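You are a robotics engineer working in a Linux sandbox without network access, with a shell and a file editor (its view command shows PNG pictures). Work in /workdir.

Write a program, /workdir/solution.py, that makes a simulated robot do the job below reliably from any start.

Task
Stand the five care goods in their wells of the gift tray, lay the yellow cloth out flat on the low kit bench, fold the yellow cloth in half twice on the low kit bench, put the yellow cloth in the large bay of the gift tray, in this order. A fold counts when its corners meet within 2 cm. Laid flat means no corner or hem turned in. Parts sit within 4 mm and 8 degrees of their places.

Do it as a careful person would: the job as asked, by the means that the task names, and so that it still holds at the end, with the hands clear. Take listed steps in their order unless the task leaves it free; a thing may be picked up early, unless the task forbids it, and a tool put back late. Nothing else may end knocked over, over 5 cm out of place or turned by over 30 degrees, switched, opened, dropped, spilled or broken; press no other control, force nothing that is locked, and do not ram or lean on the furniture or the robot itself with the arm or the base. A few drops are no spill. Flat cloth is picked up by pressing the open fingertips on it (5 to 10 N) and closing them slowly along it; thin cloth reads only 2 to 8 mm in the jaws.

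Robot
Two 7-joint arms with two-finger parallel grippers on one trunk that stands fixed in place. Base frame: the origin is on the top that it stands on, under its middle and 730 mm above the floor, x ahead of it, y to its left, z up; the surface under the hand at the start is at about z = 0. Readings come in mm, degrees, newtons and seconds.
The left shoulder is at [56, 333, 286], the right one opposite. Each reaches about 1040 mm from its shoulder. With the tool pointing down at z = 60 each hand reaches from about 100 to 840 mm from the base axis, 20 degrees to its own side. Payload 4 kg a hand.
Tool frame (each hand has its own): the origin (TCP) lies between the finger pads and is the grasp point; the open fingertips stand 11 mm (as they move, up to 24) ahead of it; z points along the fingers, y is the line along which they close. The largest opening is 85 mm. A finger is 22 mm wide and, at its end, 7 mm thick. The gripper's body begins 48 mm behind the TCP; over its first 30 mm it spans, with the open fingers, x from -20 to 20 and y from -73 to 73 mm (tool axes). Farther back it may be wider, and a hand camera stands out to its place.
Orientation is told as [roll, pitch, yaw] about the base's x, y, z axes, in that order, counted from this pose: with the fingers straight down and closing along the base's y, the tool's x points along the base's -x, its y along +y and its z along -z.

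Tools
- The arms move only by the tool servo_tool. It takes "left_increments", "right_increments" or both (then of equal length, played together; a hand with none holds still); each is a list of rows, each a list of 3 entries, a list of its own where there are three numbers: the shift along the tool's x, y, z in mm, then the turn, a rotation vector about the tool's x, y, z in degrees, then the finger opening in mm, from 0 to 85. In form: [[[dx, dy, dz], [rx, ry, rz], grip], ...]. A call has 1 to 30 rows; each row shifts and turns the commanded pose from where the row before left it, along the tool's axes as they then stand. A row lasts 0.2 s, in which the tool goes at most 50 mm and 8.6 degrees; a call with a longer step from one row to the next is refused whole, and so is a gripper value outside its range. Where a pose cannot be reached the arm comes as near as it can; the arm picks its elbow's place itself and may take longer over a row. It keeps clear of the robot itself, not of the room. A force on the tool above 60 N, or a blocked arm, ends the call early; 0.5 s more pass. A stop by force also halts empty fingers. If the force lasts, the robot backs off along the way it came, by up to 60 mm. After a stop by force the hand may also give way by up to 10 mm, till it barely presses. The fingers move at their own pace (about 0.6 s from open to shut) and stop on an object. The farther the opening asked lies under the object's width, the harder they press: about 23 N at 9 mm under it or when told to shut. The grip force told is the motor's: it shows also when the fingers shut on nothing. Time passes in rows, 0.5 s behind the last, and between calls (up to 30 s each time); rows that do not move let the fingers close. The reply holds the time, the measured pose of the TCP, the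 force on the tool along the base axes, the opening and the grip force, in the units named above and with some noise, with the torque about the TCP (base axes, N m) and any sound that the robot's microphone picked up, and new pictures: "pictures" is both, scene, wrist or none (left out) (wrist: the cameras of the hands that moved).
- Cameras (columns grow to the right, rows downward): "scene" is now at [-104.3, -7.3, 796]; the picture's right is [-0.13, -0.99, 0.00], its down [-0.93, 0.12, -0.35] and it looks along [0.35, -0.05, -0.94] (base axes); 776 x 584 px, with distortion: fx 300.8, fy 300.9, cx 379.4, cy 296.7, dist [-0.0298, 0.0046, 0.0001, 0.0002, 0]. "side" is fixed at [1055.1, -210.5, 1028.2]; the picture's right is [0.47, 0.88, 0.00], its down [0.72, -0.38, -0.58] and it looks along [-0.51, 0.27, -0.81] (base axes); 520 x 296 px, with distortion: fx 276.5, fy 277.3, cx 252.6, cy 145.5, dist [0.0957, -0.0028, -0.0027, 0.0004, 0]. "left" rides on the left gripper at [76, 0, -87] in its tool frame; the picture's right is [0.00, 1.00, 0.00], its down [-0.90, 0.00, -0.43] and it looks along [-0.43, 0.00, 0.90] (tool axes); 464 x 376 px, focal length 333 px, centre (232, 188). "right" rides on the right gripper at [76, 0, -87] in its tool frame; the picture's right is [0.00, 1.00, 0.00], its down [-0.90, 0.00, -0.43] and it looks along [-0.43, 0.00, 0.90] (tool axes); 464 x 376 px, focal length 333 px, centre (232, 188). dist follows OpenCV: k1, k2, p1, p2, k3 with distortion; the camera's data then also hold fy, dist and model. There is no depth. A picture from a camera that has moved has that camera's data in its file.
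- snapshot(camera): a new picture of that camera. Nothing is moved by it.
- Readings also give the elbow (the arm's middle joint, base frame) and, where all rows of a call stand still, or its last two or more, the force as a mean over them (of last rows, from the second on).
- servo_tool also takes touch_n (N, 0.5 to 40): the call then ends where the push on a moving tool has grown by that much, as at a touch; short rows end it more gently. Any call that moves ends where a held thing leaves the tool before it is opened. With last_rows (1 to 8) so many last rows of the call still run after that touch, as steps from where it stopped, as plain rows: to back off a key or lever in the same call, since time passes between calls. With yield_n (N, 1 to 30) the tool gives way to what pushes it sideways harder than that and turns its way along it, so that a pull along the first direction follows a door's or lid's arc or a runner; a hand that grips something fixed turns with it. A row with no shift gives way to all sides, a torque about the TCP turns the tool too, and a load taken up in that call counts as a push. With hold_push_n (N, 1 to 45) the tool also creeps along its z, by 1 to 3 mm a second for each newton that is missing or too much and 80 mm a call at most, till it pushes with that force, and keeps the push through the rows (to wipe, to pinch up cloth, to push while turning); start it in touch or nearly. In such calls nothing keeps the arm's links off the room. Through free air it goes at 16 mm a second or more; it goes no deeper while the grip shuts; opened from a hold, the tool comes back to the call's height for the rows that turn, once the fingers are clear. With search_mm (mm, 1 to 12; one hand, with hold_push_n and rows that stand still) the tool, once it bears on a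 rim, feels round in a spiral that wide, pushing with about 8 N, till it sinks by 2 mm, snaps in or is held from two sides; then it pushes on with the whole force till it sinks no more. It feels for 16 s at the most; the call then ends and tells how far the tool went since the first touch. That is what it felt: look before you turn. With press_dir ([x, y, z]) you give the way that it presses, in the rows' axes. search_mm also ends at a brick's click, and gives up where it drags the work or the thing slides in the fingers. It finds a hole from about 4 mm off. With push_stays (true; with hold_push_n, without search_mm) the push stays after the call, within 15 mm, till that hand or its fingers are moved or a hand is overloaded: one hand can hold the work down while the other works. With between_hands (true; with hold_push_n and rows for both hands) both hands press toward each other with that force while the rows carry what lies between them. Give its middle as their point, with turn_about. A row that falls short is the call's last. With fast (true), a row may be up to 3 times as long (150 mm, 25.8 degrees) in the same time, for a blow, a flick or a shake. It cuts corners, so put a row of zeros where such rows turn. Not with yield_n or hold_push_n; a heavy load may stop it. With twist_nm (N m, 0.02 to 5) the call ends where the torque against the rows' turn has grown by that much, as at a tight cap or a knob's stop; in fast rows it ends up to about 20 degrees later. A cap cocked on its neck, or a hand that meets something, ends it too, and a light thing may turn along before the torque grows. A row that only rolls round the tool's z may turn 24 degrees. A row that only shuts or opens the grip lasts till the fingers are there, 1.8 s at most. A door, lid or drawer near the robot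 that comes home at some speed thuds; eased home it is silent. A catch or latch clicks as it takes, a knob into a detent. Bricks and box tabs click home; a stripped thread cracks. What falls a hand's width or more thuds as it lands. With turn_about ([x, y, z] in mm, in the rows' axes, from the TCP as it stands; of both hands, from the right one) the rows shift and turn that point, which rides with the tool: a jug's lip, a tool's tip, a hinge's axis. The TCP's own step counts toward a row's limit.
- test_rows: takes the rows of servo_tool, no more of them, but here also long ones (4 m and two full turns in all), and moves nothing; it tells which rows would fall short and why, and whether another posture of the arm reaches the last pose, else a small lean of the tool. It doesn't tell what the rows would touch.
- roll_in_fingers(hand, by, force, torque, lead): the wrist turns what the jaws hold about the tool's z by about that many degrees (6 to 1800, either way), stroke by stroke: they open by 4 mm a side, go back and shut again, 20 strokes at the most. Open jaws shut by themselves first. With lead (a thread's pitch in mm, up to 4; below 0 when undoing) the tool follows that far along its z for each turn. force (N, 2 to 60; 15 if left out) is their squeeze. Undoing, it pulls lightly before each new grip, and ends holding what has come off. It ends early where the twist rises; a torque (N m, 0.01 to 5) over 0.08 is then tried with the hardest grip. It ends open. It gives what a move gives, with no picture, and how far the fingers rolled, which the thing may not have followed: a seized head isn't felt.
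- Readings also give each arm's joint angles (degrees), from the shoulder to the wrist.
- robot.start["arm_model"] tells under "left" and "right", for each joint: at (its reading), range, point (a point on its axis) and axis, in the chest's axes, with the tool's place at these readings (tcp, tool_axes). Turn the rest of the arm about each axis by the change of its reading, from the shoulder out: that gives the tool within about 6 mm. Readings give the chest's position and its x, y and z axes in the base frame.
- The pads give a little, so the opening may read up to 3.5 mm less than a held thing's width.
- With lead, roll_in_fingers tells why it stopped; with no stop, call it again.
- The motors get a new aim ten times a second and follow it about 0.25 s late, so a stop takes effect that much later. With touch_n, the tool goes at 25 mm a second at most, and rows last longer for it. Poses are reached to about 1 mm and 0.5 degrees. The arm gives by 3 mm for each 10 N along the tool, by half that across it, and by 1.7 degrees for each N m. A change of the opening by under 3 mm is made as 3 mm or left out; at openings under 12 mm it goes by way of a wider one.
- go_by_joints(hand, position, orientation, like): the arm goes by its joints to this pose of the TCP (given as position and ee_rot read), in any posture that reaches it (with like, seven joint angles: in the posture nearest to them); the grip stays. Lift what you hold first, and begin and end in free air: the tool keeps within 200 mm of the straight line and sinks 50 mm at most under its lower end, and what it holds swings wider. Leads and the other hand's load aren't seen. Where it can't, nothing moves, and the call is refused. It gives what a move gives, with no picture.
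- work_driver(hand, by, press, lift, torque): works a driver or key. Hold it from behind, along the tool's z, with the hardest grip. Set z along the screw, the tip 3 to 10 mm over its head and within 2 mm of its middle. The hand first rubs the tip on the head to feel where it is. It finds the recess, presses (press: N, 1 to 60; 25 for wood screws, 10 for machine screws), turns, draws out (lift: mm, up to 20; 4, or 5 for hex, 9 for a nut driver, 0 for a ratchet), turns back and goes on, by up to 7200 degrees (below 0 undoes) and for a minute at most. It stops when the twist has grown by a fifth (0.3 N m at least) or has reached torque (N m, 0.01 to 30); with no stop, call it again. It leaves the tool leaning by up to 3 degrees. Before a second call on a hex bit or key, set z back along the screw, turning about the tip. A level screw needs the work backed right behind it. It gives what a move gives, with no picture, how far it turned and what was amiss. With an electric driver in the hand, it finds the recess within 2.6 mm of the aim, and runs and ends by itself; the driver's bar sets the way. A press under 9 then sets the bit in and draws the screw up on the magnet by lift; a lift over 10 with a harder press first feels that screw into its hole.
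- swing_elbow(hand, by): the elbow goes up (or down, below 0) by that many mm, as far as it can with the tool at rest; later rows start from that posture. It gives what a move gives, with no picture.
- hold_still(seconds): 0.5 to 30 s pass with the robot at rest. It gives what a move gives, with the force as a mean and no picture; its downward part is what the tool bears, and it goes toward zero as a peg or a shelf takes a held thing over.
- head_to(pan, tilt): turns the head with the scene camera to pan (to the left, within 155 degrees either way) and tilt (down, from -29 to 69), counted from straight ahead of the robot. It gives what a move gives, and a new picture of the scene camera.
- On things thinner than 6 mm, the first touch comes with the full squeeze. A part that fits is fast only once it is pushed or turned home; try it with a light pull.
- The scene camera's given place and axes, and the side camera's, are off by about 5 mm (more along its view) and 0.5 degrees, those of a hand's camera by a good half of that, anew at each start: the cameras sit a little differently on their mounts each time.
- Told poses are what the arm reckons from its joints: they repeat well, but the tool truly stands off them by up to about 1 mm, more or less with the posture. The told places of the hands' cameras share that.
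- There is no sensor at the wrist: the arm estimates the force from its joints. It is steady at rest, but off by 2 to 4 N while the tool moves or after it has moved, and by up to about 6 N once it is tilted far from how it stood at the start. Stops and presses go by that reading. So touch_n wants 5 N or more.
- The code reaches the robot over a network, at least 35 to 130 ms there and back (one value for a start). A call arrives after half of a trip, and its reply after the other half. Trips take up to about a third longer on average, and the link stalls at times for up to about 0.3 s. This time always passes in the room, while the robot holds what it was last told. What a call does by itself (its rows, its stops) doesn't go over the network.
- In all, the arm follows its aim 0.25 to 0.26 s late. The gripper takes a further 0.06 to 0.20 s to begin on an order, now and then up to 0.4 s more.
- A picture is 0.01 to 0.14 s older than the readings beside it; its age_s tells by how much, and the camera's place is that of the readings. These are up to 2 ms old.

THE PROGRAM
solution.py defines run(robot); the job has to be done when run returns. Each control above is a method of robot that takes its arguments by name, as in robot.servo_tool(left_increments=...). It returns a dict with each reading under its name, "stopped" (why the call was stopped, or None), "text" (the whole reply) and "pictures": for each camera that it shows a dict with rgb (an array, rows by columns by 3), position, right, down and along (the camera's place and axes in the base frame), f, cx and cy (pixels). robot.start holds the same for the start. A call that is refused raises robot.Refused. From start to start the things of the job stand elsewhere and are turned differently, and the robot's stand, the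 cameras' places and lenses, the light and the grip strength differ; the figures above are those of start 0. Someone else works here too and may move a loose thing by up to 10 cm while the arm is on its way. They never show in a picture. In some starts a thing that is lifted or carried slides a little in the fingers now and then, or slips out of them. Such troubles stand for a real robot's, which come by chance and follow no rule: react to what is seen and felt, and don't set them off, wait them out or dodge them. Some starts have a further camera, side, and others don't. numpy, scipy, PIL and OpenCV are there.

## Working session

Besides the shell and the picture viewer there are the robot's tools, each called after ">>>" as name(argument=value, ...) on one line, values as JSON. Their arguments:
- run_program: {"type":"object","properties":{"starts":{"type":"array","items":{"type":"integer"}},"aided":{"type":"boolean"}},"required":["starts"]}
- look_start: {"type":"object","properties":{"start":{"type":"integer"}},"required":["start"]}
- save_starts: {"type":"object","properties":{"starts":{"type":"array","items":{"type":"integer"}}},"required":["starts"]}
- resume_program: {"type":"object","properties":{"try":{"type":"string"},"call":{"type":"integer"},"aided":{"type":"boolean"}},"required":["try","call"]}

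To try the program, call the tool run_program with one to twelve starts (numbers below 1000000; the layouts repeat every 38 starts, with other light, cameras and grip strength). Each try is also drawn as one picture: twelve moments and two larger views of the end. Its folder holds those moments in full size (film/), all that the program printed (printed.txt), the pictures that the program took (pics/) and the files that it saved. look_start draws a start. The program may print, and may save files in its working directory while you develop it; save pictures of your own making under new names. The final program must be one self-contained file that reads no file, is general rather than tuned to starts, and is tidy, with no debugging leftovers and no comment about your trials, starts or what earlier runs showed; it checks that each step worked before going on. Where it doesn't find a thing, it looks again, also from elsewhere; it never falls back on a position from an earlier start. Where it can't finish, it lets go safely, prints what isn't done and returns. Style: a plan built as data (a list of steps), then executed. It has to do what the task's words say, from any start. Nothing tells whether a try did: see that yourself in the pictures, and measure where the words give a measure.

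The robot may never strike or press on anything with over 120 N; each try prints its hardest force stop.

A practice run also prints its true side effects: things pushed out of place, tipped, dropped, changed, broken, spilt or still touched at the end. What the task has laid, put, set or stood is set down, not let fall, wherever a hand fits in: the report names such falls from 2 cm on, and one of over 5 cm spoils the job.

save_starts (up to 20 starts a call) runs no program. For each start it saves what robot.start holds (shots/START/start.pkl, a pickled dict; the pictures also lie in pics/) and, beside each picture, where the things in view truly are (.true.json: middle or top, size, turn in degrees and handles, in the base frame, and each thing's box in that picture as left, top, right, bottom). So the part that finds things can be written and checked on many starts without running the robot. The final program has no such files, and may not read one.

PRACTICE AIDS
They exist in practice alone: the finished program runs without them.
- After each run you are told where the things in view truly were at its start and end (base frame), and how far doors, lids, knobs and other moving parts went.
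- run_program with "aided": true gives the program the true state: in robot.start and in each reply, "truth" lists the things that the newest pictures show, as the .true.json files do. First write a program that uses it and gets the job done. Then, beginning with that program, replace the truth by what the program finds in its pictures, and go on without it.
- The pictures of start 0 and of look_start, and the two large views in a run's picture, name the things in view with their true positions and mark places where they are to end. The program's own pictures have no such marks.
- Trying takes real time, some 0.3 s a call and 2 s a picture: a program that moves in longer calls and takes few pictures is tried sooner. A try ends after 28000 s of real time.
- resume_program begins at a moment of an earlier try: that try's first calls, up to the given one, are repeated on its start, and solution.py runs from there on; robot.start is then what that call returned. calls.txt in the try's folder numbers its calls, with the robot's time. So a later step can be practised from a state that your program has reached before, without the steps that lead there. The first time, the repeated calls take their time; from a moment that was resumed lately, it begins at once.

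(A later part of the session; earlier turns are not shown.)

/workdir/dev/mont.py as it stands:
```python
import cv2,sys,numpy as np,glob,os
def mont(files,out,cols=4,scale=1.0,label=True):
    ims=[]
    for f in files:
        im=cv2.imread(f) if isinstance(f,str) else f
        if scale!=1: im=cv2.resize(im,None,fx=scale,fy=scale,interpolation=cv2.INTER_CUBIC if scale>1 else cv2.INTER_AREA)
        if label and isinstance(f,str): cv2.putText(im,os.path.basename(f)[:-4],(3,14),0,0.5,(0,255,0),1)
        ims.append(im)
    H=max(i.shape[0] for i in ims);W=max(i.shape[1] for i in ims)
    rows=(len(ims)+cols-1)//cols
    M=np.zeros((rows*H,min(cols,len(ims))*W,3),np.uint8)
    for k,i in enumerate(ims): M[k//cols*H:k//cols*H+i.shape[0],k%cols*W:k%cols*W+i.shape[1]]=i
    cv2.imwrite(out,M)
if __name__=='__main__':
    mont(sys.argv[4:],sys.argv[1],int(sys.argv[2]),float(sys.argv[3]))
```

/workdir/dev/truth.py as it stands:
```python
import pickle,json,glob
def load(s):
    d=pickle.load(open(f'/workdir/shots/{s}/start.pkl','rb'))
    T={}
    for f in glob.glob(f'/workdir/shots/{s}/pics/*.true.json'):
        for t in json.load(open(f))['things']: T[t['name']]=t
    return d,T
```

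>>> run_program(starts=[0,5,17], aided=true)

```text
start 0: the program ran to its end; ended at 36 s after 12 calls; force stops 0; side effects: none; picture: runs/005_start0/film.png
truly, at the start (base frame, mm): tin of table wax middle [458.0, 497.0, 22.0], turned 179.0 degrees; small oil bottle middle [564.0, 493.0, 17.0], turned -140.0 degrees; turned wax dauber middle [375.0, 619.0, 36.0], turned 57.0 degrees; blue filler stick middle [345.0, 651.0, 33.0], turned -49.0 degrees; red rubbing block middle [421.0, 690.0, 24.0], turned -90.0 degrees; yellow cloth middle [648.0, 372.0, 18.0], its own corners [[719.0, 419.0, 1.0], [616.0, 445.0, 1.0], [555.0, 298.0, 1.0], [738.0, 358.0, 5.0]], 29% lying open; low kit bench top [304.0, 92.0, 0.0], turned -135.0 degrees; large bay of the gift tray top [297.0, 396.0, 6.0], turned -135.0 degrees; care goods board middle [426.0, 592.0, 10.0], turned -136.0 degrees; gift tray middle [322.0, 371.0, 13.0], turned -135.0 degrees
truly, at the end (base frame, mm): tin of table wax middle [458.0, 497.0, 22.0], turned 179.0 degrees; small oil bottle middle [564.0, 493.0, 17.0], turned -140.0 degrees; turned wax dauber middle [375.0, 619.0, 36.0], turned 57.0 degrees; red rubbing block middle [421.0, 690.0, 24.0], turned -90.0 degrees; yellow cloth middle [543.0, 69.0, 8.0], its own corners [[439.0, -72.0, 1.0], [532.0, 110.0, 1.0], [580.0, 127.0, 25.0], [549.0, -53.0, 1.0]], 45% lying open; low kit bench top [304.0, 92.0, 0.0], turned -135.0 degrees; large bay of the gift tray top [297.0, 396.0, 6.0], turned -135.0 degrees; gift tray middle [322.0, 371.0, 13.0], turned -135.0 degrees; care goods board middle [426.0, 592.0, 10.0], turned -136.0 degrees
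 t 3.5 | l [555.7, 296.9, 199.6] [-0.1, 0.3, -45.1] F[-1.4, 0.8, 1.6] w85.3 g0.0 | r [299.8, -301.0, 300.9] [0.1, -0.1, -0.1] F[1.4, 1.3, -1.9] w85.3 g0.1
[555. 298.] [0.78250788 0.62264068]
STOPPED stopped in row 11 (left hand): the force on the tool changed by as much as was asked; the commanded pose now lies on the row's line, as far along as the tool got
touch t 7.7 | l [586.5, 323.6, 21.5] [0.1, -0.2, -51.4] F[0.2, 0.9, 3.7] w60.3 g0.6 | r [299.9, -300.0, 300.4] [0.0, 0.0, 0.0] F[1.1, 0.8, -2.0] w85.3 g0.0
pinched t 14.7 | l [587.3, 323.5, 26.8] [0.1, -0.1, -51.3] F[-0.8, 1.5, 6.7] w4.1 g6.1 | r [299.9, -300.0, 300.5] [0.0, 0.0, 0.0] F[1.1, 1.1, -1.8] w85.3 g0.1
43.0496301651001
 t 15.9 | l [585.1, 323.5, 83.2] [0.1, -0.2, -51.3] F[-1.5, 0.6, 0.5] w3.2 g4.5 | r [299.9, -300.0, 300.4] [0.0, 0.0, 0.0] F[1.1, 1.2, -1.9] w85.3 g0.0
([[686.0, 414.0, 1.0], [581.0, 436.0, 25.0], [573.0, 329.0, 50.0], [730.0, 346.0, 5.0]], 0.28) 49.16228199005127
 t 19.1 | l [587.4, 321.3, 450.0] [0.1, -0.2, -51.5] F[0.3, 0.2, 1.0] w3.2 g4.6 | r [299.9, -300.0, 300.5] [0.0, 0.0, 0.0] F[1.2, 1.0, -1.8] w85.3 g0.0
([[606.0, 331.0, 164.0], [571.0, 390.0, 355.0], [582.0, 331.0, 416.0], [641.0, 262.0, 256.0]], 0.12) 66.14682221412659
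 t 22.0 | l [451.5, 99.6, 478.8] [0.4, 0.3, -51.4] F[1.2, 0.8, -0.4] w3.2 g3.9 | r [299.8, -250.3, 299.6] [0.1, -50.0, 60.1] F[0.6, -1.0, -1.5] w85.3 g0.0
([[448.0, 93.0, 193.0], [435.0, 168.0, 382.0], [445.0, 109.0, 445.0], [497.0, 43.0, 284.0]], 0.11) 78.2287871837616
 t 28.4 | l [579.5, 119.7, 39.4] [-0.3, -0.3, -51.0] F[-1.4, -1.5, 3.1] w3.2 g3.9 | r [199.4, -449.6, 300.4] [0.1, -0.1, 0.0] F[1.9, 0.9, -0.1] w85.3 g0.1
([[434.0, -82.0, 1.0], [519.0, 104.0, 1.0], [564.0, 122.0, 12.0], [535.0, -60.0, 1.0]], 0.41) 100.9770450592041
 t 32.7 | l [499.3, 298.8, 300.9] [0.1, -0.2, -51.3] F[-0.9, -1.0, 2.3] w40.5 g0.1 | r [199.4, -449.6, 300.4] [0.1, -0.1, 0.0] F[2.0, 0.9, -0.2] w85.3 g0.0
109.81818842887878
 t 36.2 | l [499.6, 298.5, 300.8] [0.1, -0.1, -51.3] F[-1.1, -0.6, 2.0] w40.5 g0.1 | r [431.3, -0.4, 327.5] [-0.4, 20.0, -45.1] F[2.5, -1.2, -1.6] w85.3 g0.0
([[439.0, -72.0, 1.0], [532.0, 110.0, 1.0], [580.0, 127.0, 25.0], [549.0, -53.0, 1.0]], 0.45) 114.1572732925415

start 5: the program ran to its end; ended at 32 s after 12 calls; force stops 0; side effects: none; picture: runs/005_start5/film.png
truly, at the start (base frame, mm): tin of table wax middle [481.0, 463.0, 19.0], turned 117.0 degrees; small oil bottle middle [463.0, 719.0, 42.0], turned 158.0 degrees; turned wax dauber middle [472.0, 581.0, 36.0], turned 100.0 degrees; blue filler stick middle [370.0, 538.0, 33.0], turned 68.0 degrees; red rubbing block middle [509.0, 655.0, 15.0], turned -136.0 degrees; yellow cloth middle [671.0, 348.0, 14.0], its own corners [[759.0, 429.0, 1.0], [618.0, 421.0, 1.0], [557.0, 255.0, 2.0], [739.0, 310.0, 1.0]], 37% lying open; low kit bench top [304.0, 92.0, 0.0], turned -135.0 degrees; large bay of the gift tray top [297.0, 396.0, 6.0], turned -135.0 degrees; care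 goods board middle [436.0, 576.0, 10.0], turned -133.0 degrees; gift tray middle [322.0, 371.0, 13.0], turned -135.0 degrees
truly, at the end (base frame, mm): tin of table wax middle [481.0, 463.0, 19.0], turned 117.0 degrees; small oil bottle middle [463.0, 719.0, 42.0], turned 158.0 degrees; turned wax dauber middle [472.0, 581.0, 36.0], turned 100.0 degrees; blue filler stick middle [370.0, 538.0, 33.0], turned 68.0 degrees; red rubbing block middle [509.0, 655.0, 15.0], turned -136.0 degrees; yellow cloth middle [516.0, 38.0, 7.0], its own corners [[360.0, -15.0, 6.0], [432.0, 82.0, 1.0], [554.0, 120.0, 15.0], [554.0, -95.0, 1.0]], 45% lying open; low kit bench top [304.0, 92.0, 0.0], turned -135.0 degrees; large bay of the gift tray top [297.0, 396.0, 6.0], turned -135.0 degrees; gift tray middle [322.0, 371.0, 13.0], turned -135.0 degrees; care goods board middle [436.0, 576.0, 10.0], turned -133.0 degrees
 t 2.9 | l [555.0, 299.3, 201.6] [-0.2, -0.2, -45.0] F[0.1, 0.4, -0.7] w85.2 g0.1 | r [300.8, -299.6, 299.9] [0.0, -0.1, 0.0] F[0.0, 0.7, -0.1] w85.2 g0.0
[557. 255.] [0.77486502 0.63212673]
STOPPED stopped in row 10 (left hand): the force on the tool changed by as much as was asked; the commanded pose now lies on the row's line, as far along as the tool got
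touch t 7.8 | l [588.7, 280.8, 21.1] [0.2, 0.2, -51.1] F[0.2, 1.4, 0.3] w60.4 g0.5 | r [300.8, -299.7, 299.8] [0.0, -0.1, 0.0] F[0.0, 0.7, 0.0] w85.2 g0.1
pinched t 10.8 | l [591.2, 280.6, 25.9] [0.8, -0.2, -51.0] F[0.3, 2.3, 7.4] w8.0 g26.1 | r [300.7, -299.7, 299.8] [0.0, -0.1, 0.0] F[0.0, 0.7, -0.1] w85.2 g0.0
34.961974143981934
 t 12.1 | l [589.4, 280.4, 81.1] [0.4, 0.0, -51.0] F[-0.6, 2.0, -2.5] w2.8 g9.8 | r [300.8, -299.6, 299.8] [0.0, -0.1, 0.0] F[0.1, 0.7, -0.1] w85.2 g0.1
([[745.0, 422.0, 1.0], [610.0, 432.0, 1.0], [562.0, 277.0, 45.0], [726.0, 299.0, 1.0]], 0.36) 43.55319404602051
 t 15.4 | l [592.6, 281.5, 449.9] [0.4, 0.0, -51.1] F[-0.5, 0.3, -0.3] w2.8 g9.9 | r [300.8, -299.6, 299.8] [0.0, -0.1, 0.0] F[0.0, 0.8, -0.1] w85.2 g0.1
([[582.0, 297.0, 92.0], [591.0, 298.0, 234.0], [571.0, 294.0, 420.0], [628.0, 216.0, 188.0]], 0.11) 58.85087776184082
 t 18.8 | l [450.4, 99.4, 480.1] [0.7, -0.3, -50.9] F[0.8, 1.2, -2.1] w2.8 g9.2 | r [299.4, -251.2, 300.4] [0.2, -50.1, 60.0] F[0.4, -1.1, -1.0] w85.2 g0.1
([[448.0, 98.0, 120.0], [455.0, 117.0, 264.0], [429.0, 112.0, 450.0], [483.0, 23.0, 221.0]], 0.11) 71.60400867462158
 t 25.0 | l [583.0, 119.9, 40.0] [1.0, -0.4, -51.0] F[-1.7, 0.6, -0.6] w2.8 g9.3 | r [199.4, -449.7, 300.1] [-0.1, -0.1, 0.0] F[0.9, -0.1, 0.0] w85.2 g0.2
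([[347.0, -27.0, 6.0], [424.0, 63.0, 1.0], [556.0, 117.0, 5.0], [536.0, -116.0, 1.0]], 0.44) 92.53203439712524
 t 29.2 | l [499.2, 300.4, 300.8] [0.8, -0.3, -50.9] F[0.3, 0.5, -2.1] w39.6 g0.1 | r [199.4, -449.7, 300.1] [-0.1, -0.1, 0.0] F[0.9, -0.1, 0.0] w85.2 g0.0
99.94570398330688
 t 32.3 | l [499.3, 300.2, 300.6] [0.8, -0.1, -50.9] F[0.4, 0.8, -2.2] w39.6 g0.1 | r [431.7, -0.3, 329.1] [-0.4, 19.8, -45.2] F[1.2, -0.6, -0.3] w85.2 g0.1
([[360.0, -15.0, 6.0], [432.0, 82.0, 1.0], [554.0, 120.0, 15.0], [554.0, -95.0, 1.0]], 0.45) 104.3769838809967

start 17: the program ran to its end; ended at 37 s after 12 calls; force stops 0; side effects: none; picture: runs/005_start17/film.png
truly, at the start (base frame, mm): tin of table wax middle [409.0, 514.0, 22.0], turned 29.0 degrees; small oil bottle middle [583.0, 581.0, 42.0], turned 27.0 degrees; turned wax dauber middle [505.0, 413.0, 14.0], turned 48.0 degrees; blue filler stick middle [464.0, 598.0, 33.0], turned -136.0 degrees; red rubbing block middle [542.0, 646.0, 13.0], turned 23.0 degrees; yellow cloth middle [634.0, 384.0, 16.0], its own corners [[715.0, 446.0, 1.0], [596.0, 433.0, 1.0], [519.0, 257.0, 1.0], [715.0, 322.0, 2.0]], 37% lying open; low kit bench top [304.0, 92.0, 0.0], turned -135.0 degrees; large bay of the gift tray top [297.0, 396.0, 6.0], turned -135.0 degrees; gift tray middle [322.0, 371.0, 13.0], turned -135.0 degrees; care goods board middle [437.0, 578.0, 10.0], turned -136.0 degrees
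truly, at the end (base frame, mm): tin of table wax middle [409.0, 514.0, 22.0], turned 29.0 degrees; small oil bottle middle [583.0, 581.0, 42.0], turned 27.0 degrees; turned wax dauber middle [505.0, 413.0, 14.0], turned 48.0 degrees; blue filler stick middle [464.0, 598.0, 33.0], turned -136.0 degrees; red rubbing block middle [542.0, 646.0, 13.0], turned 23.0 degrees; yellow cloth middle [508.0, 17.0, 9.0], its own corners [[385.0, -96.0, 1.0], [434.0, -16.0, 23.0], [580.0, 124.0, 7.0], [442.0, -28.0, 24.0]], 36% lying open; low kit bench top [304.0, 92.0, 0.0], turned -135.0 degrees; large bay of the gift tray top [297.0, 396.0, 6.0], turned -135.0 degrees; gift tray middle [322.0, 371.0, 13.0], turned -135.0 degrees; care goods board middle [437.0, 578.0, 10.0], turned -136.0 degrees
 t 2.9 | l [555.0, 298.4, 200.2] [0.2, 0.1, -44.8] F[-0.1, 0.6, -1.4] w85.3 g0.1 | r [299.8, -299.8, 299.9] [0.1, -0.1, 0.0] F[1.1, 0.3, -2.0] w85.3 g0.0
[519. 257.] [0.67121893 0.74125916]
STOPPED stopped in row 10 (left hand): the force on the tool changed by as much as was asked; the commanded pose now lies on the row's line, as far along as the tool got
touch t 7.6 | l [546.0, 287.0, 19.7] [0.0, -0.3, -42.3] F[-0.2, 0.8, -0.3] w60.5 g0.4 | r [299.8, -299.8, 299.8] [0.1, -0.1, -0.1] F[1.1, 0.2, -2.1] w85.3 g0.1
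pinched t 14.9 | l [547.5, 286.5, 24.9] [0.1, -0.2, -42.5] F[-1.0, -1.1, 7.2] w2.7 g8.1 | r [299.8, -299.9, 299.8] [0.1, -0.1, -0.1] F[1.1, 0.3, -2.1] w85.3 g0.0
36.23383593559265
 t 16.2 | l [545.6, 286.7, 80.0] [0.1, -0.3, -42.5] F[0.1, -0.8, -2.2] w2.4 g6.0 | r [299.8, -299.9, 299.8] [0.1, -0.1, -0.1] F[1.1, 0.3, -2.1] w85.3 g0.0
([[706.0, 448.0, 1.0], [596.0, 433.0, 1.0], [548.0, 282.0, 46.0], [714.0, 316.0, 3.0]], 0.36) 43.540624380111694
 t 19.6 | l [548.4, 285.1, 450.6] [0.0, -0.1, -42.2] F[0.2, 0.1, -1.4] w2.4 g6.2 | r [299.8, -299.8, 299.8] [0.1, -0.1, -0.1] F[1.1, 0.3, -2.1] w85.3 g0.1
([[611.0, 323.0, 84.0], [505.0, 271.0, 200.0], [550.0, 281.0, 417.0], [498.0, 261.0, 216.0]], 0.13) 59.05722904205322
 t 23.1 | l [449.9, 99.6, 479.3] [0.1, 0.0, -42.6] F[0.3, 1.7, -2.0] w2.4 g6.5 | r [300.0, -251.2, 299.9] [0.2, -49.9, 60.0] F[0.7, 0.7, -2.7] w85.3 g0.0
([[507.0, 134.0, 112.0], [412.0, 86.0, 228.0], [452.0, 95.0, 445.0], [401.0, 77.0, 245.0]], 0.13) 72.09272003173828
 t 29.3 | l [581.6, 120.4, 40.2] [0.1, -0.2, -42.4] F[0.3, -1.0, 0.0] w2.4 g6.0 | r [198.9, -449.6, 299.9] [0.0, 0.0, -0.1] F[-0.9, -0.4, -1.2] w85.3 g0.1
([[372.0, -111.0, 1.0], [420.0, -31.0, 23.0], [582.0, 112.0, 9.0], [427.0, -45.0, 24.0]], 0.34) 93.70987749099731
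 t 33.5 | l [499.2, 299.9, 301.6] [0.3, -0.3, -42.9] F[1.1, -0.7, -1.3] w40.5 g0.1 | r [198.9, -449.6, 300.0] [0.0, 0.0, -0.1] F[-0.9, -0.4, -1.2] w85.3 g0.1
101.7005352973938
 t 36.6 | l [499.4, 299.6, 301.2] [0.4, -0.2, -42.9] F[1.4, -0.8, -1.4] w40.5 g0.1 | r [430.2, 0.2, 329.4] [-0.1, 19.6, -44.9] F[-1.8, 0.6, -3.1] w85.3 g0.1
([[385.0, -96.0, 1.0], [434.0, -16.0, 23.0], [580.0, 124.0, 7.0], [442.0, -28.0, 24.0]], 0.36) 105.88402605056763
```

```bash
cd /workdir; ls runs; for r in $(ls -d runs/* | tail -3); do cut -c1-150 $r/printed.txt; done
```

```text
003_start0
004_start0
005_start0
005_start17
005_start5
 t 3.5 | l [555.7, 296.9, 199.6] [-0.1, 0.3, -45.1] F[-1.4, 0.8, 1.6] w85.3 g0.0 | r [299.8, -301.0, 300.9] [0.1, -0.1, -0.1] F[1.4, 1.3, -1.9] w85.3 
[555. 298.] [0.78250788 0.62264068]
STOPPED stopped in row 11 (left hand): the force on the tool changed by as much as was asked; the commanded pose now lies on the row's line, as far al
touch t 7.7 | l [586.5, 323.6, 21.5] [0.1, -0.2, -51.4] F[0.2, 0.9, 3.7] w60.3 g0.6 | r [299.9, -300.0, 300.4] [0.0, 0.0, 0.0] F[1.1, 0.8, -2.0] w85.3
pinched t 14.7 | l [587.3, 323.5, 26.8] [0.1, -0.1, -51.3] F[-0.8, 1.5, 6.7] w4.1 g6.1 | r [299.9, -300.0, 300.5] [0.0, 0.0, 0.0] F[1.1, 1.1, -1.8] w8
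43.0496301651001
 t 15.9 | l [585.1, 323.5, 83.2] [0.1, -0.2, -51.3] F[-1.5, 0.6, 0.5] w3.2 g4.5 | r [299.9, -300.0, 300.4] [0.0, 0.0, 0.0] F[1.1, 1.2, -1.9] w85.3 g0.
([[686.0, 414.0, 1.0], [581.0, 436.0, 25.0], [573.0, 329.0, 50.0], [730.0, 346.0, 5.0]], 0.28) 49.16228199005127
 t 19.1 | l [587.4, 321.3, 450.0] [0.1, -0.2, -51.5] F[0.3, 0.2, 1.0] w3.2 g4.6 | r [299.9, -300.0, 300.5] [0.0, 0.0, 0.0] F[1.2, 1.0, -1.8] w85.3 g0.
([[606.0, 331.0, 164.0], [571.0, 390.0, 355.0], [582.0, 331.0, 416.0], [641.0, 262.0, 256.0]], 0.12) 66.14682221412659
 t 22.0 | l [451.5, 99.6, 478.8] [0.4, 0.3, -51.4] F[1.2, 0.8, -0.4] w3.2 g3.9 | r [299.8, -250.3, 299.6] [0.1, -50.0, 60.1] F[0.6, -1.0, -1.5] w85.3 
([[448.0, 93.0, 193.0], [435.0, 168.0, 382.0], [445.0, 109.0, 445.0], [497.0, 43.0, 284.0]], 0.11) 78.2287871837616
 t 28.4 | l [579.5, 119.7, 39.4] [-0.3, -0.3, -51.0] F[-1.4, -1.5, 3.1] w3.2 g3.9 | r [199.4, -449.6, 300.4] [0.1, -0.1, 0.0] F[1.9, 0.9, -0.1] w85.3 
([[434.0, -82.0, 1.0], [519.0, 104.0, 1.0], [564.0, 122.0, 12.0], [535.0, -60.0, 1.0]], 0.41) 100.9770450592041
 t 32.7 | l [499.3, 298.8, 300.9] [0.1, -0.2, -51.3] F[-0.9, -1.0, 2.3] w40.5 g0.1 | r [199.4, -449.6, 300.4] [0.1, -0.1, 0.0] F[2.0, 0.9, -0.2] w85.3
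109.81818842887878
 t 36.2 | l [499.6, 298.5, 300.8] [0.1, -0.1, -51.3] F[-1.1, -0.6, 2.0] w40.5 g0.1 | r [431.3, -0.4, 327.5] [-0.4, 20.0, -45.1] F[2.5, -1.2, -1.6] w85
([[439.0, -72.0, 1.0], [532.0, 110.0, 1.0], [580.0, 127.0, 25.0], [549.0, -53.0, 1.0]], 0.45) 114.1572732925415
 t 2.9 | l [555.0, 298.4, 200.2] [0.2, 0.1, -44.8] F[-0.1, 0.6, -1.4] w85.3 g0.1 | r [299.8, -299.8, 299.9] [0.1, -0.1, 0.0] F[1.1, 0.3, -2.0] w85.3 g
[519. 257.] [0.67121893 0.74125916]
STOPPED stopped in row 10 (left hand): the force on the tool changed by as much as was asked; the commanded pose now lies on the row's line, as far al
touch t 7.6 | l [546.0, 287.0, 19.7] [0.0, -0.3, -42.3] F[-0.2, 0.8, -0.3] w60.5 g0.4 | r [299.8, -299.8, 299.8] [0.1, -0.1, -0.1] F[1.1, 0.2, -2.1] w
pinched t 14.9 | l [547.5, 286.5, 24.9] [0.1, -0.2, -42.5] F[-1.0, -1.1, 7.2] w2.7 g8.1 | r [299.8, -299.9, 299.8] [0.1, -0.1, -0.1] F[1.1, 0.3, -2.1]
36.23383593559265
 t 16.2 | l [545.6, 286.7, 80.0] [0.1, -0.3, -42.5] F[0.1, -0.8, -2.2] w2.4 g6.0 | r [299.8, -299.9, 299.8] [0.1, -0.1, -0.1] F[1.1, 0.3, -2.1] w85.3 
([[706.0, 448.0, 1.0], [596.0, 433.0, 1.0], [548.0, 282.0, 46.0], [714.0, 316.0, 3.0]], 0.36) 43.540624380111694
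 t 19.6 | l [548.4, 285.1, 450.6] [0.0, -0.1, -42.2] F[0.2, 0.1, -1.4] w2.4 g6.2 | r [299.8, -299.8, 299.8] [0.1, -0.1, -0.1] F[1.1, 0.3, -2.1] w85.3 
([[611.0, 323.0, 84.0], [505.0, 271.0, 200.0], [550.0, 281.0, 417.0], [498.0, 261.0, 216.0]], 0.13) 59.05722904205322
 t 23.1 | l [449.9, 99.6, 479.3] [0.1, 0.0, -42.6] F[0.3, 1.7, -2.0] w2.4 g6.5 | r [300.0, -251.2, 299.9] [0.2, -49.9, 60.0] F[0.7, 0.7, -2.7] w85.3 g
([[507.0, 134.0, 112.0], [412.0, 86.0, 228.0], [452.0, 95.0, 445.0], [401.0, 77.0, 245.0]], 0.13) 72.09272003173828
 t 29.3 | l [581.6, 120.4, 40.2] [0.1, -0.2, -42.4] F[0.3, -1.0, 0.0] w2.4 g6.0 | r [198.9, -449.6, 299.9] [0.0, 0.0, -0.1] F[-0.9, -0.4, -1.2] w85.3 
([[372.0, -111.0, 1.0], [420.0, -31.0, 23.0], [582.0, 112.0, 9.0], [427.0, -45.0, 24.0]], 0.34) 93.70987749099731
 t 33.5 | l [499.2, 299.9, 301.6] [0.3, -0.3, -42.9] F[1.1, -0.7, -1.3] w40.5 g0.1 | r [198.9, -449.6, 300.0] [0.0, 0.0, -0.1] F[-0.9, -0.4, -1.2] w85
101.7005352973938
 t 36.6 | l [499.4, 299.6, 301.2] [0.4, -0.2, -42.9] F[1.4, -0.8, -1.4] w40.5 g0.1 | r [430.2, 0.2, 329.4] [-0.1, 19.6, -44.9] F[-1.8, 0.6, -3.1] w85.
([[385.0, -96.0, 1.0], [434.0, -16.0, 23.0], [580.0, 124.0, 7.0], [442.0, -28.0, 24.0]], 0.36) 105.88402605056763
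 t 2.9 | l [555.0, 299.3, 201.6] [-0.2, -0.2, -45.0] F[0.1, 0.4, -0.7] w85.2 g0.1 | r [300.8, -299.6, 299.9] [0.0, -0.1, 0.0] F[0.0, 0.7, -0.1] w85.2 
[557. 255.] [0.77486502 0.63212673]
STOPPED stopped in row 10 (left hand): the force on the tool changed by as much as was asked; the commanded pose now lies on the row's line, as far al
touch t 7.8 | l [588.7, 280.8, 21.1] [0.2, 0.2, -51.1] F[0.2, 1.4, 0.3] w60.4 g0.5 | r [300.8, -299.7, 299.8] [0.0, -0.1, 0.0] F[0.0, 0.7, 0.0] w85.2 
pinched t 10.8 | l [591.2, 280.6, 25.9] [0.8, -0.2, -51.0] F[0.3, 2.3, 7.4] w8.0 g26.1 | r [300.7, -299.7, 299.8] [0.0, -0.1, 0.0] F[0.0, 0.7, -0.1] w
34.961974143981934
 t 12.1 | l [589.4, 280.4, 81.1] [0.4, 0.0, -51.0] F[-0.6, 2.0, -2.5] w2.8 g9.8 | r [300.8, -299.6, 299.8] [0.0, -0.1, 0.0] F[0.1, 0.7, -0.1] w85.2 g0
([[745.0, 422.0, 1.0], [610.0, 432.0, 1.0], [562.0, 277.0, 45.0], [726.0, 299.0, 1.0]], 0.36) 43.55319404602051
 t 15.4 | l [592.6, 281.5, 449.9] [0.4, 0.0, -51.1] F[-0.5, 0.3, -0.3] w2.8 g9.9 | r [300.8, -299.6, 299.8] [0.0, -0.1, 0.0] F[0.0, 0.8, -0.1] w85.2 g
([[582.0, 297.0, 92.0], [591.0, 298.0, 234.0], [571.0, 294.0, 420.0], [628.0, 216.0, 188.0]], 0.11) 58.85087776184082
 t 18.8 | l [450.4, 99.4, 480.1] [0.7, -0.3, -50.9] F[0.8, 1.2, -2.1] w2.8 g9.2 | r [299.4, -251.2, 300.4] [0.2, -50.1, 60.0] F[0.4, -1.1, -1.0] w85.2
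([[448.0, 98.0, 120.0], [455.0, 117.0, 264.0], [429.0, 112.0, 450.0], [483.0, 23.0, 221.0]], 0.11) 71.60400867462158
 t 25.0 | l [583.0, 119.9, 40.0] [1.0, -0.4, -51.0] F[-1.7, 0.6, -0.6] w2.8 g9.3 | r [199.4, -449.7, 300.1] [-0.1, -0.1, 0.0] F[0.9, -0.1, 0.0] w85.2 
([[347.0, -27.0, 6.0], [424.0, 63.0, 1.0], [556.0, 117.0, 5.0], [536.0, -116.0, 1.0]], 0.44) 92.53203439712524
 t 29.2 | l [499.2, 300.4, 300.8] [0.8, -0.3, -50.9] F[0.3, 0.5, -2.1] w39.6 g0.1 | r [199.4, -449.7, 300.1] [-0.1, -0.1, 0.0] F[0.9, -0.1, 0.0] w85.2
99.94570398330688
 t 32.3 | l [499.3, 300.2, 300.6] [0.8, -0.1, -50.9] F[0.4, 0.8, -2.2] w39.6 g0.1 | r [431.7, -0.3, 329.1] [-0.4, 19.8, -45.2] F[1.2, -0.6, -0.3] w85.
([[360.0, -15.0, 6.0], [432.0, 82.0, 1.0], [554.0, 120.0, 15.0], [554.0, -95.0, 1.0]], 0.45) 104.3769838809967
```

```bash
cd /workdir; ls runs/005_start0/pics | grep png | tr '\n' ' '; python3 - <<'E'
import sys,glob,cv2; sys.path.insert(0,'dev')
from mont import mont
fs=[]
for s in (0,5,17):
    d=f'runs/005_start{s}/pics/'
    L=sorted(glob.glob(d+'*_left.png'));R=sorted(glob.glob(d+'*_right.png'));S=sorted(glob.glob(d+'*_scene.png'))
    fs+=[L[3],cv2.resize(cv2.imread(S[2])[50:332,170:518],(464,376)),R[2],R[-1]]
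mont(fs,'dev/a.png',4)
E
```

```text
000_left.png 000_right.png 000_scene.png 000_side.png 001_left.png 001_right.png 005_left.png 007_left.png 008_left.png 008_scene.png 009_side.png 010_left.png 010_right.png 010_scene.png 011_side.png 012_left.png 012_right.png 012_scene.png 014_right.png 014_scene.png 
```

View /workdir/dev/a.png

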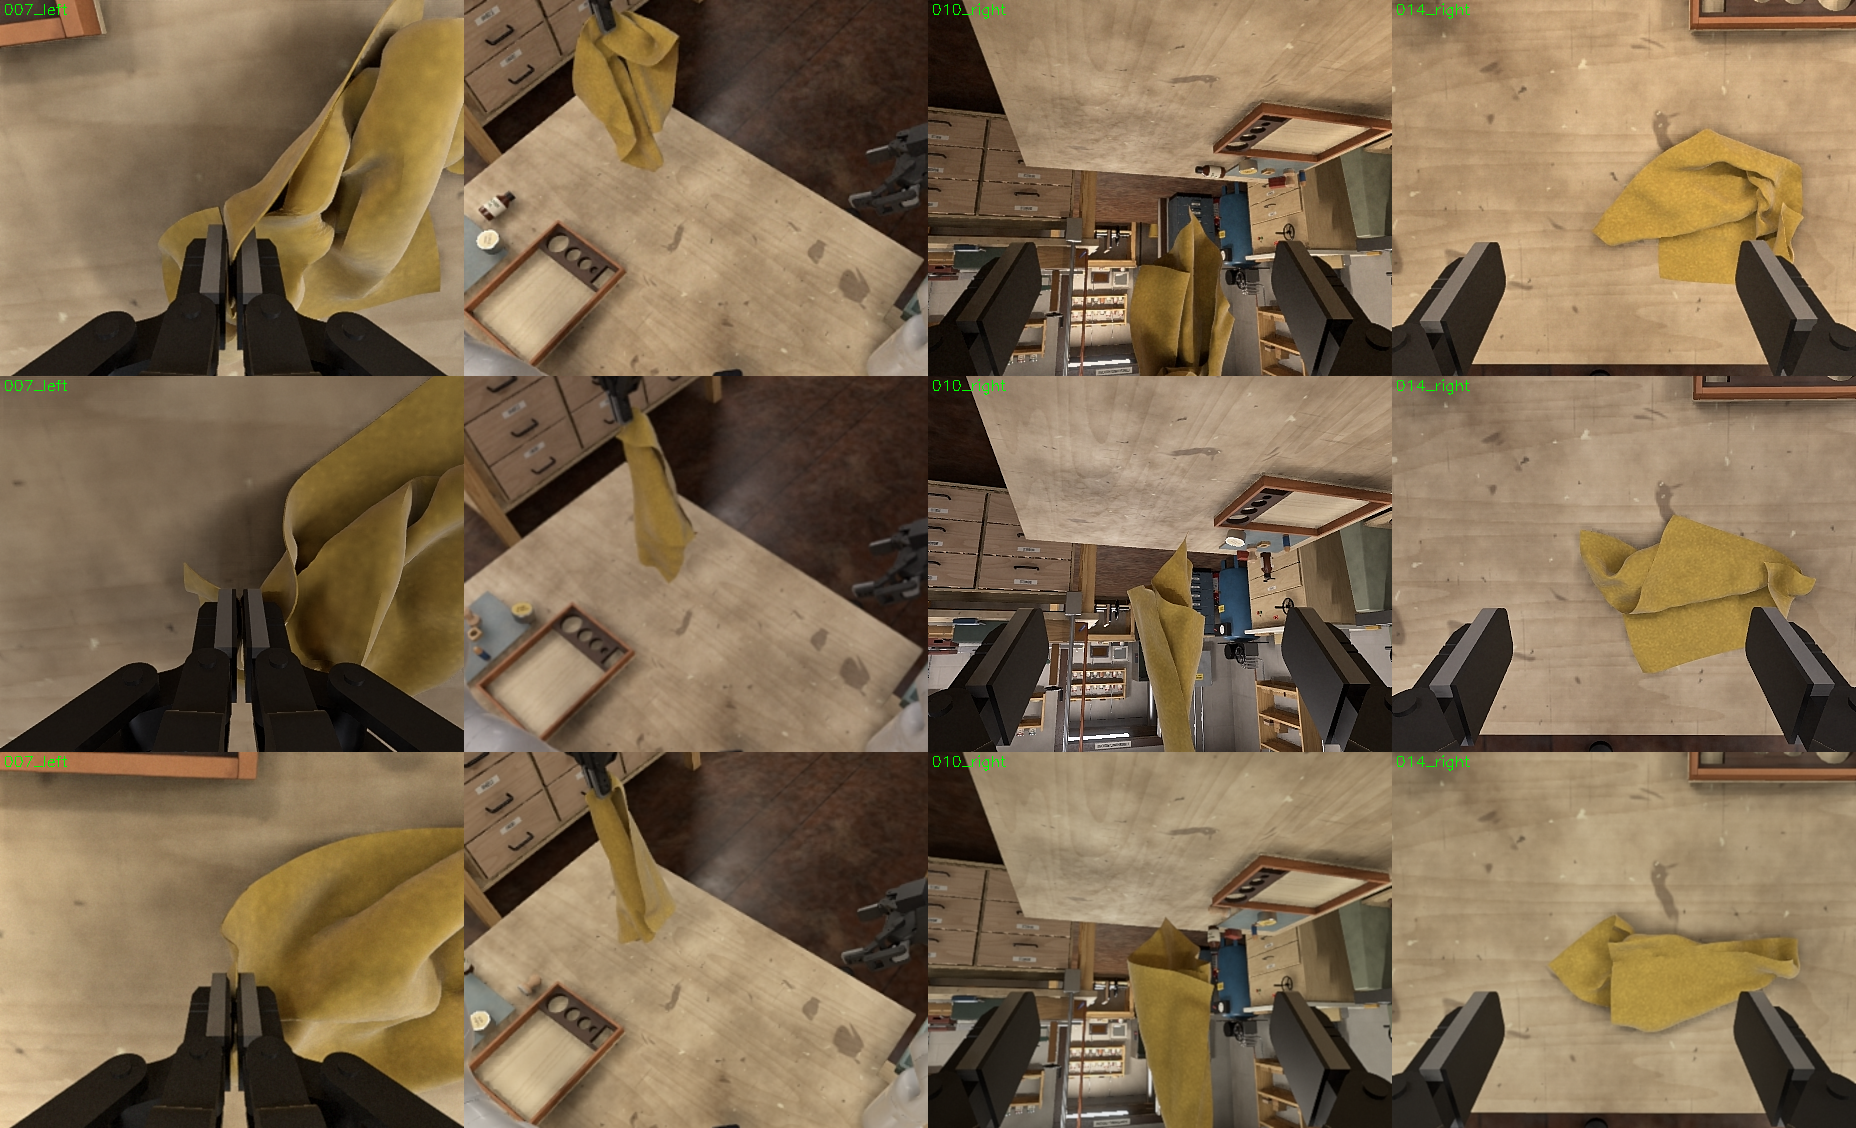

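```bash
cd /workdir
cat > dev/base.py <<'E'
import math
import numpy as np
import cv2
from scipy.spatial.transform import Rotation

HANDS = ('left', 'right')
DOWN = np.diag([-1.0, 1.0, -1.0])
UP = np.array([0.0, 0.0, 1.0])


def unit(v):
    v = np.asarray(v, float)
    return v / (np.linalg.norm(v) + 1e-12)


def rpy(roll, pitch, yaw):
    return Rotation.from_euler('xyz', [roll, pitch, yaw], degrees=True).as_matrix() @ DOWN


def turn(vector):
    return cv2.Rodrigues(np.radians(np.asarray(vector, float)))[0]


def turn_of(matrix):
    return Rotation.from_matrix(matrix).as_rotvec(degrees=True)


def heading(v):
    return math.degrees(math.atan2(v[1], v[0]))


def way(angle):
    return np.array([math.cos(math.radians(angle)), math.sin(math.radians(angle))])


def wrap(angle):
    return (angle + 180.0) % 360.0 - 180.0


def at(xy, z):
    return np.array([xy[0], xy[1], z], float)


class Arms:
    UPPER, FORE, HAND = 421.0, 314.5, 309.5

    def __init__(self, robot):
        self.robot = robot
        self.now = robot.start
        self.grip = {h: 85.0 for h in HANDS}
        chest = np.array(robot.start['chest position'], float)
        self.shoulder = {h: chest + robot.start['arm_model'][h]['point'][1] for h in HANDS}

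    def pose(self, hand):
        return np.array(self.now[hand + '_position'], float), rpy(*self.now[hand + '_ee_rot'])

    def width(self, hand):
        return self.now[hand + '_gripper_width']

    def posture(self, hand, p, R):
        """Reach to the wrist, wrist bend and wrist roll for a pose, with the elbow up."""
        wrist = p - self.HAND * R[:, 2]
        line = wrist - self.shoulder[hand]
        reach = np.linalg.norm(line)
        d = min(reach, self.UPPER + self.FORE - 1)
        a = (self.UPPER ** 2 - self.FORE ** 2 + d * d) / (2 * d)
        e = unit(line)
        elbow = a * e + math.sqrt(max(self.UPPER ** 2 - a * a, 0)) * unit(UP - e * e[2])
        fore = unit(d * e - elbow)
        hinge = unit(np.cross(fore, R[:, 2]))
        bend = math.degrees(math.acos(np.clip(fore @ R[:, 2], -1, 1)))
        roll = math.degrees(math.atan2(np.cross(hinge, -R[:, 1]) @ R[:, 2], -hinge @ R[:, 1]))
        return reach, bend, roll

    def legs(self, hand, stops):
        p, R = self.pose(hand)
        grip = self.grip[hand]
        roll = self.posture(hand, p, R)[2]
        told = self.now[hand + '_joint angles'][6] * (1 if hand == 'left' else -1)
        roll = told + wrap(roll - told)
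        legs = []
        for stop in stops:
            q, Q, g = (tuple(stop) + (None, None))[:3]
            q = p if q is None else np.asarray(q, float)
            Q = R if Q is None else Q
            grip = grip if g is None else g
            axis = np.cross(R[:, 2], Q[:, 2])
            swing = unit(axis) * math.degrees(math.atan2(np.linalg.norm(axis), R[:, 2] @ Q[:, 2]))
            twist = turn_of((turn(swing) @ R).T @ Q)[2]
            for t in np.linspace(0, 1, 13)[1:]:
                roll += wrap(self.posture(hand, p + t * (q - p), turn(t * swing) @ R @ turn([0, 0, t * twist]))[2] - roll)
            if abs(roll) > 190 and abs(twist) > 1:
                twist -= math.copysign(360, roll)
                roll -= math.copysign(360, roll)
            legs.append((p, R, q - p, swing, twist, grip))
            p, R = q, Q
        return legs

    def rows(self, paths, step, angle):
        legs = {h: self.legs(h, stops) for h, stops in paths.items()}
        counts = np.max([[max(1, math.ceil(np.linalg.norm(l[2]) / step),
                              math.ceil(math.hypot(np.linalg.norm(l[3]), l[4]) / angle)) for l in ls]
                         for ls in legs.values()], axis=0)
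        rows = {}
        for hand, ls in legs.items():
            rows[hand] = []
            for (p, R, shift, swing, twist, grip), n in zip(ls, counts):
                before = R
                for i in range(1, n + 1):
                    after = turn(swing * i / n) @ R @ turn([0, 0, twist * i / n])
                    rows[hand].append([(before.T @ shift / n).tolist(), turn_of(before.T @ after).tolist(), float(grip)])
                    before = after
        return rows

    def play(self, rows, pictures=None, **options):
        total = len(next(iter(rows.values())))
        for i in range(0, total, 30):
            part = {h + '_increments': r[i:i + 30] for h, r in rows.items()}
            if pictures and i + 30 >= total:
                part['pictures'] = pictures
            self.now = self.robot.servo_tool(**part, **options)
            for hand, r in rows.items():
                self.grip[hand] = r[min(i + 30, total) - 1][2]
            if self.now['stopped']:
                break
        return self.now['stopped']

    def go(self, paths, step=45.0, angle=8.3, **options):
        return self.play(self.rows(paths, step, angle), **options)
E
cat > dev/dbg.py <<'E'

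import time as _time
_T0 = _time.time()
def log(*a):
    with open('log.txt', 'a') as f:
        f.write(' '.join(str(np.round(x, 1).tolist()) if isinstance(x, (np.ndarray, float, np.floating)) else str(x) for x in a) + '\n')
def show(b, tag, hands=HANDS):
    L = b.now
    log(tag, f"t{L['clock']:.0f}/{_time.time()-_T0:.0f}", *[f"|{h[0]} {np.round(L[h+'_position']).astype(int).tolist()} {np.round(L[h+'_ee_rot']).astype(int).tolist()} F{np.round(L[h+'_wrist_force']).astype(int).tolist()} w{L[h+'_gripper_width']} g{L[h+'_grip_force']:.0f}" for h in hands], (L['stopped'] or '')[:60])
def truth(b, name='yellow cloth'):
    for t in b.now.get('truth', []):
        if t['name'] == name: return t
def oc(b):
    t = truth(b)
    return (np.array(t['own_corners']).astype(int).tolist(), t['lies_open']) if t else None
E
cat > dev/x1.py <<'E'

def hand_yaw(b, h, p, close_dir):
    y = heading(close_dir) - 90
    return min((y, y + 180), key=lambda a: abs(abs(b.posture(h, p, rpy(0, 0, a))[2]) - 60))
def pinch(b, spots, width=44, z0=45, push=7, n=2):
    b.go({h: [(at(xy, z0 + 70), rpy(0, 0, yaw), width), (at(xy, z0),)] for h, (xy, yaw) in spots.items()})
    for h, (xy, yaw) in spots.items():
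        b.go({h: [(at(xy, 10), rpy(0, 0, yaw))]}, step=5, touch_n=6); show(b, 'touch', [h])
    rows = [[[0,0,0],[0,0,0], width * (1 - (i + 1) / n)] for i in range(n)]
    b.play({h: rows for h in spots}, hold_push_n=push); show(b, 'pinched', spots)

def run(robot):
    b = Arms(robot)
    b.go({'left': [([600, 330, 230], rpy(0,0,-45))], 'right': [([300,-300,300], rpy(0,0,-90))]}, pictures='wrist')
    T=truth(b); c=np.array(T['centre'][:2]); k=min(T['own_corners'],key=lambda q:q[0]+q[1]+q[2]*3); k=np.array(k[:2])
    d=unit(c-k); xy=k+d*26
    pinch(b,{'left':(xy,hand_yaw(b,'left',at(xy,30),[-d[1],d[0]]))},width=44,z0=60)
    p,R=b.pose('left')
    b.go({'left': [(at(p,420),)]}, step=35); show(b,'up',['left'])
    R=rpy(0,0,-90)
    b.go({'left': [([430,-120,420], R)]}, step=35,pictures='both'); log(oc(b))
    b.go({'left': [([430,-120,350],),([430,-60,260],),([430,170,50],),([430,200,40],)]}, step=30); show(b,'laid',['left'])
    b.go({'right':[([450,-60,260], rpy(0,25,-270))]},pictures='both'); show(b,'look'); log(oc(b))
    C=np.array(truth(b)['own_corners']); p,R=b.pose('left')
    ia=np.argmin(np.linalg.norm(C-p,axis=1)); A=C[ia,:2]; F=C[(ia+2)%4,:2]; e=unit(F-A); nn=np.array([-e[1],e[0]])
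    ib=max(((ia+1)%4,(ia+3)%4),key=lambda i:abs((C[i,:2]-A)@nn)); B=C[ib,:2]
    e1=unit(A-B); e2=np.array([-e1[1],e1[0]]); e2*=np.sign(e2@(F-B)); d=unit(e1+e2); xy=B+26*d
    pinch(b,{'right':(xy,hand_yaw(b,'right',at(xy,30),[-d[1],d[0]]))},width=44)
    q,Q=b.pose('right')
    b.go({'left':[(at(p,330),)],'right':[(at(q,330),)]},step=35,pictures='both'); show(b,'both up'); log(oc(b))
    b.go({'left':[([560,105,330],)],'right':[([560,-105,330],)]},step=30,pictures='both'); show(b,'spread'); log(oc(b))
    b.go({'left':[([560,105,250],),([520,105,190],),([340,105,45],),([300,105,32],)],'right':[([560,-105,250],),([520,-105,190],),([340,-105,45],),([300,-105,32],)]},step=30,pictures='both'); show(b,'down'); log(oc(b))
    b.go({'left':[(None,None,44),([300,105,100],),([300,300,250],)],'right':[(None,None,44),([300,-105,100],),([400,-30,300],rpy(0,25,-270),85)]},pictures='both'); show(b,'end'); log(oc(b))
E
cat dev/base.py dev/dbg.py dev/x1.py > solution.py
```

```text
(no output)
```

>>> run_program(starts=[0,5,17,14], aided=true)

```text
start 0: the program ran to its end; ended at 55 s after 15 calls; force stops 0; side effects: none; picture: runs/006_start0/film.png
truly, at the start (base frame, mm): tin of table wax middle [458.0, 497.0, 22.0], turned 179.0 degrees; small oil bottle middle [564.0, 493.0, 17.0], turned -140.0 degrees; turned wax dauber middle [375.0, 619.0, 36.0], turned 57.0 degrees; blue filler stick middle [345.0, 651.0, 33.0], turned -49.0 degrees; red rubbing block middle [421.0, 690.0, 24.0], turned -90.0 degrees; yellow cloth middle [648.0, 372.0, 18.0], its own corners [[719.0, 419.0, 1.0], [616.0, 445.0, 1.0], [555.0, 298.0, 1.0], [738.0, 358.0, 5.0]], 29% lying open; low kit bench top [304.0, 92.0, 0.0], turned -135.0 degrees; large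 bay of the gift tray top [297.0, 396.0, 6.0], turned -135.0 degrees; care goods board middle [426.0, 592.0, 10.0], turned -136.0 degrees; gift tray middle [322.0, 371.0, 13.0], turned -135.0 degrees
truly, at the end (base frame, mm): tin of table wax middle [458.0, 497.0, 22.0], turned 179.0 degrees; small oil bottle middle [564.0, 493.0, 17.0], turned -140.0 degrees; turned wax dauber middle [375.0, 619.0, 36.0], turned 57.0 degrees; blue filler stick middle [345.0, 651.0, 33.0], turned -49.0 degrees; red rubbing block middle [421.0, 690.0, 24.0], turned -90.0 degrees; yellow cloth middle [332.0, -40.0, 8.0], its own corners [[387.0, -198.0, 1.0], [293.0, -90.0, 8.0], [327.0, 111.0, 49.0], [307.0, -129.0, 12.0]], 37% lying open; low kit bench top [304.0, 92.0, 0.0], turned -135.0 degrees; large bay of the gift tray top [297.0, 396.0, 6.0], turned -135.0 degrees; gift tray middle [322.0, 371.0, 13.0], turned -135.0 degrees; care goods board middle [426.0, 592.0, 10.0], turned -136.0 degrees

start 5: the program ran to its end; ended at 48 s after 15 calls; force stops 0; side effects: none; picture: runs/006_start5/film.png
truly, at the start (base frame, mm): tin of table wax middle [481.0, 463.0, 19.0], turned 117.0 degrees; small oil bottle middle [463.0, 719.0, 42.0], turned 158.0 degrees; turned wax dauber middle [472.0, 581.0, 36.0], turned 100.0 degrees; blue filler stick middle [370.0, 538.0, 33.0], turned 68.0 degrees; red rubbing block middle [509.0, 655.0, 15.0], turned -136.0 degrees; yellow cloth middle [671.0, 348.0, 14.0], its own corners [[759.0, 429.0, 1.0], [618.0, 421.0, 1.0], [557.0, 255.0, 2.0], [739.0, 310.0, 1.0]], 37% lying open; low kit bench top [304.0, 92.0, 0.0], turned -135.0 degrees; large bay of the gift tray top [297.0, 396.0, 6.0], turned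 -135.0 degrees; care goods board middle [436.0, 576.0, 10.0], turned -133.0 degrees; gift tray middle [322.0, 371.0, 13.0], turned -135.0 degrees
truly, at the end (base frame, mm): tin of table wax middle [481.0, 463.0, 19.0], turned 117.0 degrees; small oil bottle middle [463.0, 719.0, 42.0], turned 158.0 degrees; turned wax dauber middle [472.0, 581.0, 36.0], turned 100.0 degrees; blue filler stick middle [370.0, 538.0, 33.0], turned 68.0 degrees; red rubbing block middle [509.0, 655.0, 15.0], turned -136.0 degrees; yellow cloth middle [353.0, -15.0, 6.0], its own corners [[378.0, -194.0, 9.0], [474.0, 77.0, 1.0], [291.0, 88.0, 3.0], [316.0, -121.0, 22.0]], 50% lying open; low kit bench top [304.0, 92.0, 0.0], turned -135.0 degrees; large bay of the gift tray top [297.0, 396.0, 6.0], turned -135.0 degrees; gift tray middle [322.0, 371.0, 13.0], turned -135.0 degrees; care goods board middle [436.0, 576.0, 10.0], turned -133.0 degrees

start 17: the program ran to its end; ended at 55 s after 15 calls; force stops 0; side effects: none; picture: runs/006_start17/film.png
truly, at the start (base frame, mm): tin of table wax middle [409.0, 514.0, 22.0], turned 29.0 degrees; small oil bottle middle [583.0, 581.0, 42.0], turned 27.0 degrees; turned wax dauber middle [505.0, 413.0, 14.0], turned 48.0 degrees; blue filler stick middle [464.0, 598.0, 33.0], turned -136.0 degrees; red rubbing block middle [542.0, 646.0, 13.0], turned 23.0 degrees; yellow cloth middle [634.0, 384.0, 16.0], its own corners [[715.0, 446.0, 1.0], [596.0, 433.0, 1.0], [519.0, 257.0, 1.0], [715.0, 322.0, 2.0]], 37% lying open; low kit bench top [304.0, 92.0, 0.0], turned -135.0 degrees; large bay of the gift tray top [297.0, 396.0, 6.0], turned -135.0 degrees; gift tray middle [322.0, 371.0, 13.0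], turned -135.0 degrees; care goods board middle [437.0, 578.0, 10.0], turned -136.0 degrees
truly, at the end (base frame, mm): tin of table wax middle [409.0, 514.0, 22.0], turned 29.0 degrees; small oil bottle middle [583.0, 581.0, 42.0], turned 27.0 degrees; turned wax dauber middle [505.0, 413.0, 14.0], turned 48.0 degrees; blue filler stick middle [464.0, 598.0, 33.0], turned -136.0 degrees; red rubbing block middle [542.0, 646.0, 13.0], turned 23.0 degrees; yellow cloth middle [400.0, 10.0, 5.0], its own corners [[550.0, -130.0, 2.0], [510.0, 159.0, 1.0], [285.0, 82.0, 17.0], [279.0, -123.0, 1.0]], 79% lying open; low kit bench top [304.0, 92.0, 0.0], turned -135.0 degrees; large bay of the gift tray top [297.0, 396.0, 6.0], turned -135.0 degrees; gift tray middle [322.0, 371.0, 13.0], turned -135.0 degrees; care goods board middle [437.0, 578.0, 10.0], turned -136.0 degrees

start 14: the program ran to its end; ended at 58 s after 15 calls; force stops 0; side effects: none; picture: runs/006_start14/film.png
truly, at the start (base frame, mm): tin of table wax middle [557.0, 553.0, 22.0], turned -173.0 degrees; small oil bottle middle [480.0, 637.0, 51.0], turned 32.0 degrees; turned wax dauber middle [366.0, 563.0, 36.0], turned 142.0 degrees; blue filler stick middle [399.0, 597.0, 33.0], turned 3.0 degrees; red rubbing block middle [434.0, 700.0, 21.0], turned -158.0 degrees; yellow cloth middle [623.0, 375.0, 15.0], its own corners [[701.0, 450.0, 3.0], [584.0, 419.0, 1.0], [522.0, 288.0, 1.0], [747.0, 353.0, 3.0]], 35% lying open; low kit bench top [304.0, 92.0, 0.0], turned -135.0 degrees; large bay of the gift tray top [297.0, 396.0, 6.0], turned -135.0 degrees; care goods board middle [448.0, 566.0, 10.0], turned -142.0 degrees; gift tray middle [322.0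, 371.0, 13.0], turned -135.0 degrees
truly, at the end (base frame, mm): tin of table wax middle [557.0, 553.0, 22.0], turned -173.0 degrees; small oil bottle middle [480.0, 637.0, 51.0], turned 32.0 degrees; turned wax dauber middle [366.0, 563.0, 36.0], turned 142.0 degrees; blue filler stick middle [399.0, 597.0, 33.0], turned 3.0 degrees; red rubbing block middle [434.0, 700.0, 21.0], turned -158.0 degrees; yellow cloth middle [328.0, -11.0, 8.0], its own corners [[371.0, -148.0, 8.0], [371.0, -43.0, 30.0], [271.0, 86.0, 27.0], [472.0, -56.0, 1.0]], 45% lying open; low kit bench top [304.0, 92.0, 0.0], turned -135.0 degrees; large bay of the gift tray top [297.0, 396.0, 6.0], turned -135.0 degrees; gift tray middle [322.0, 371.0, 13.0], turned -135.0 degrees; care goods board middle [448.0, 566.0, 10.0], turned -142.0 degrees
```

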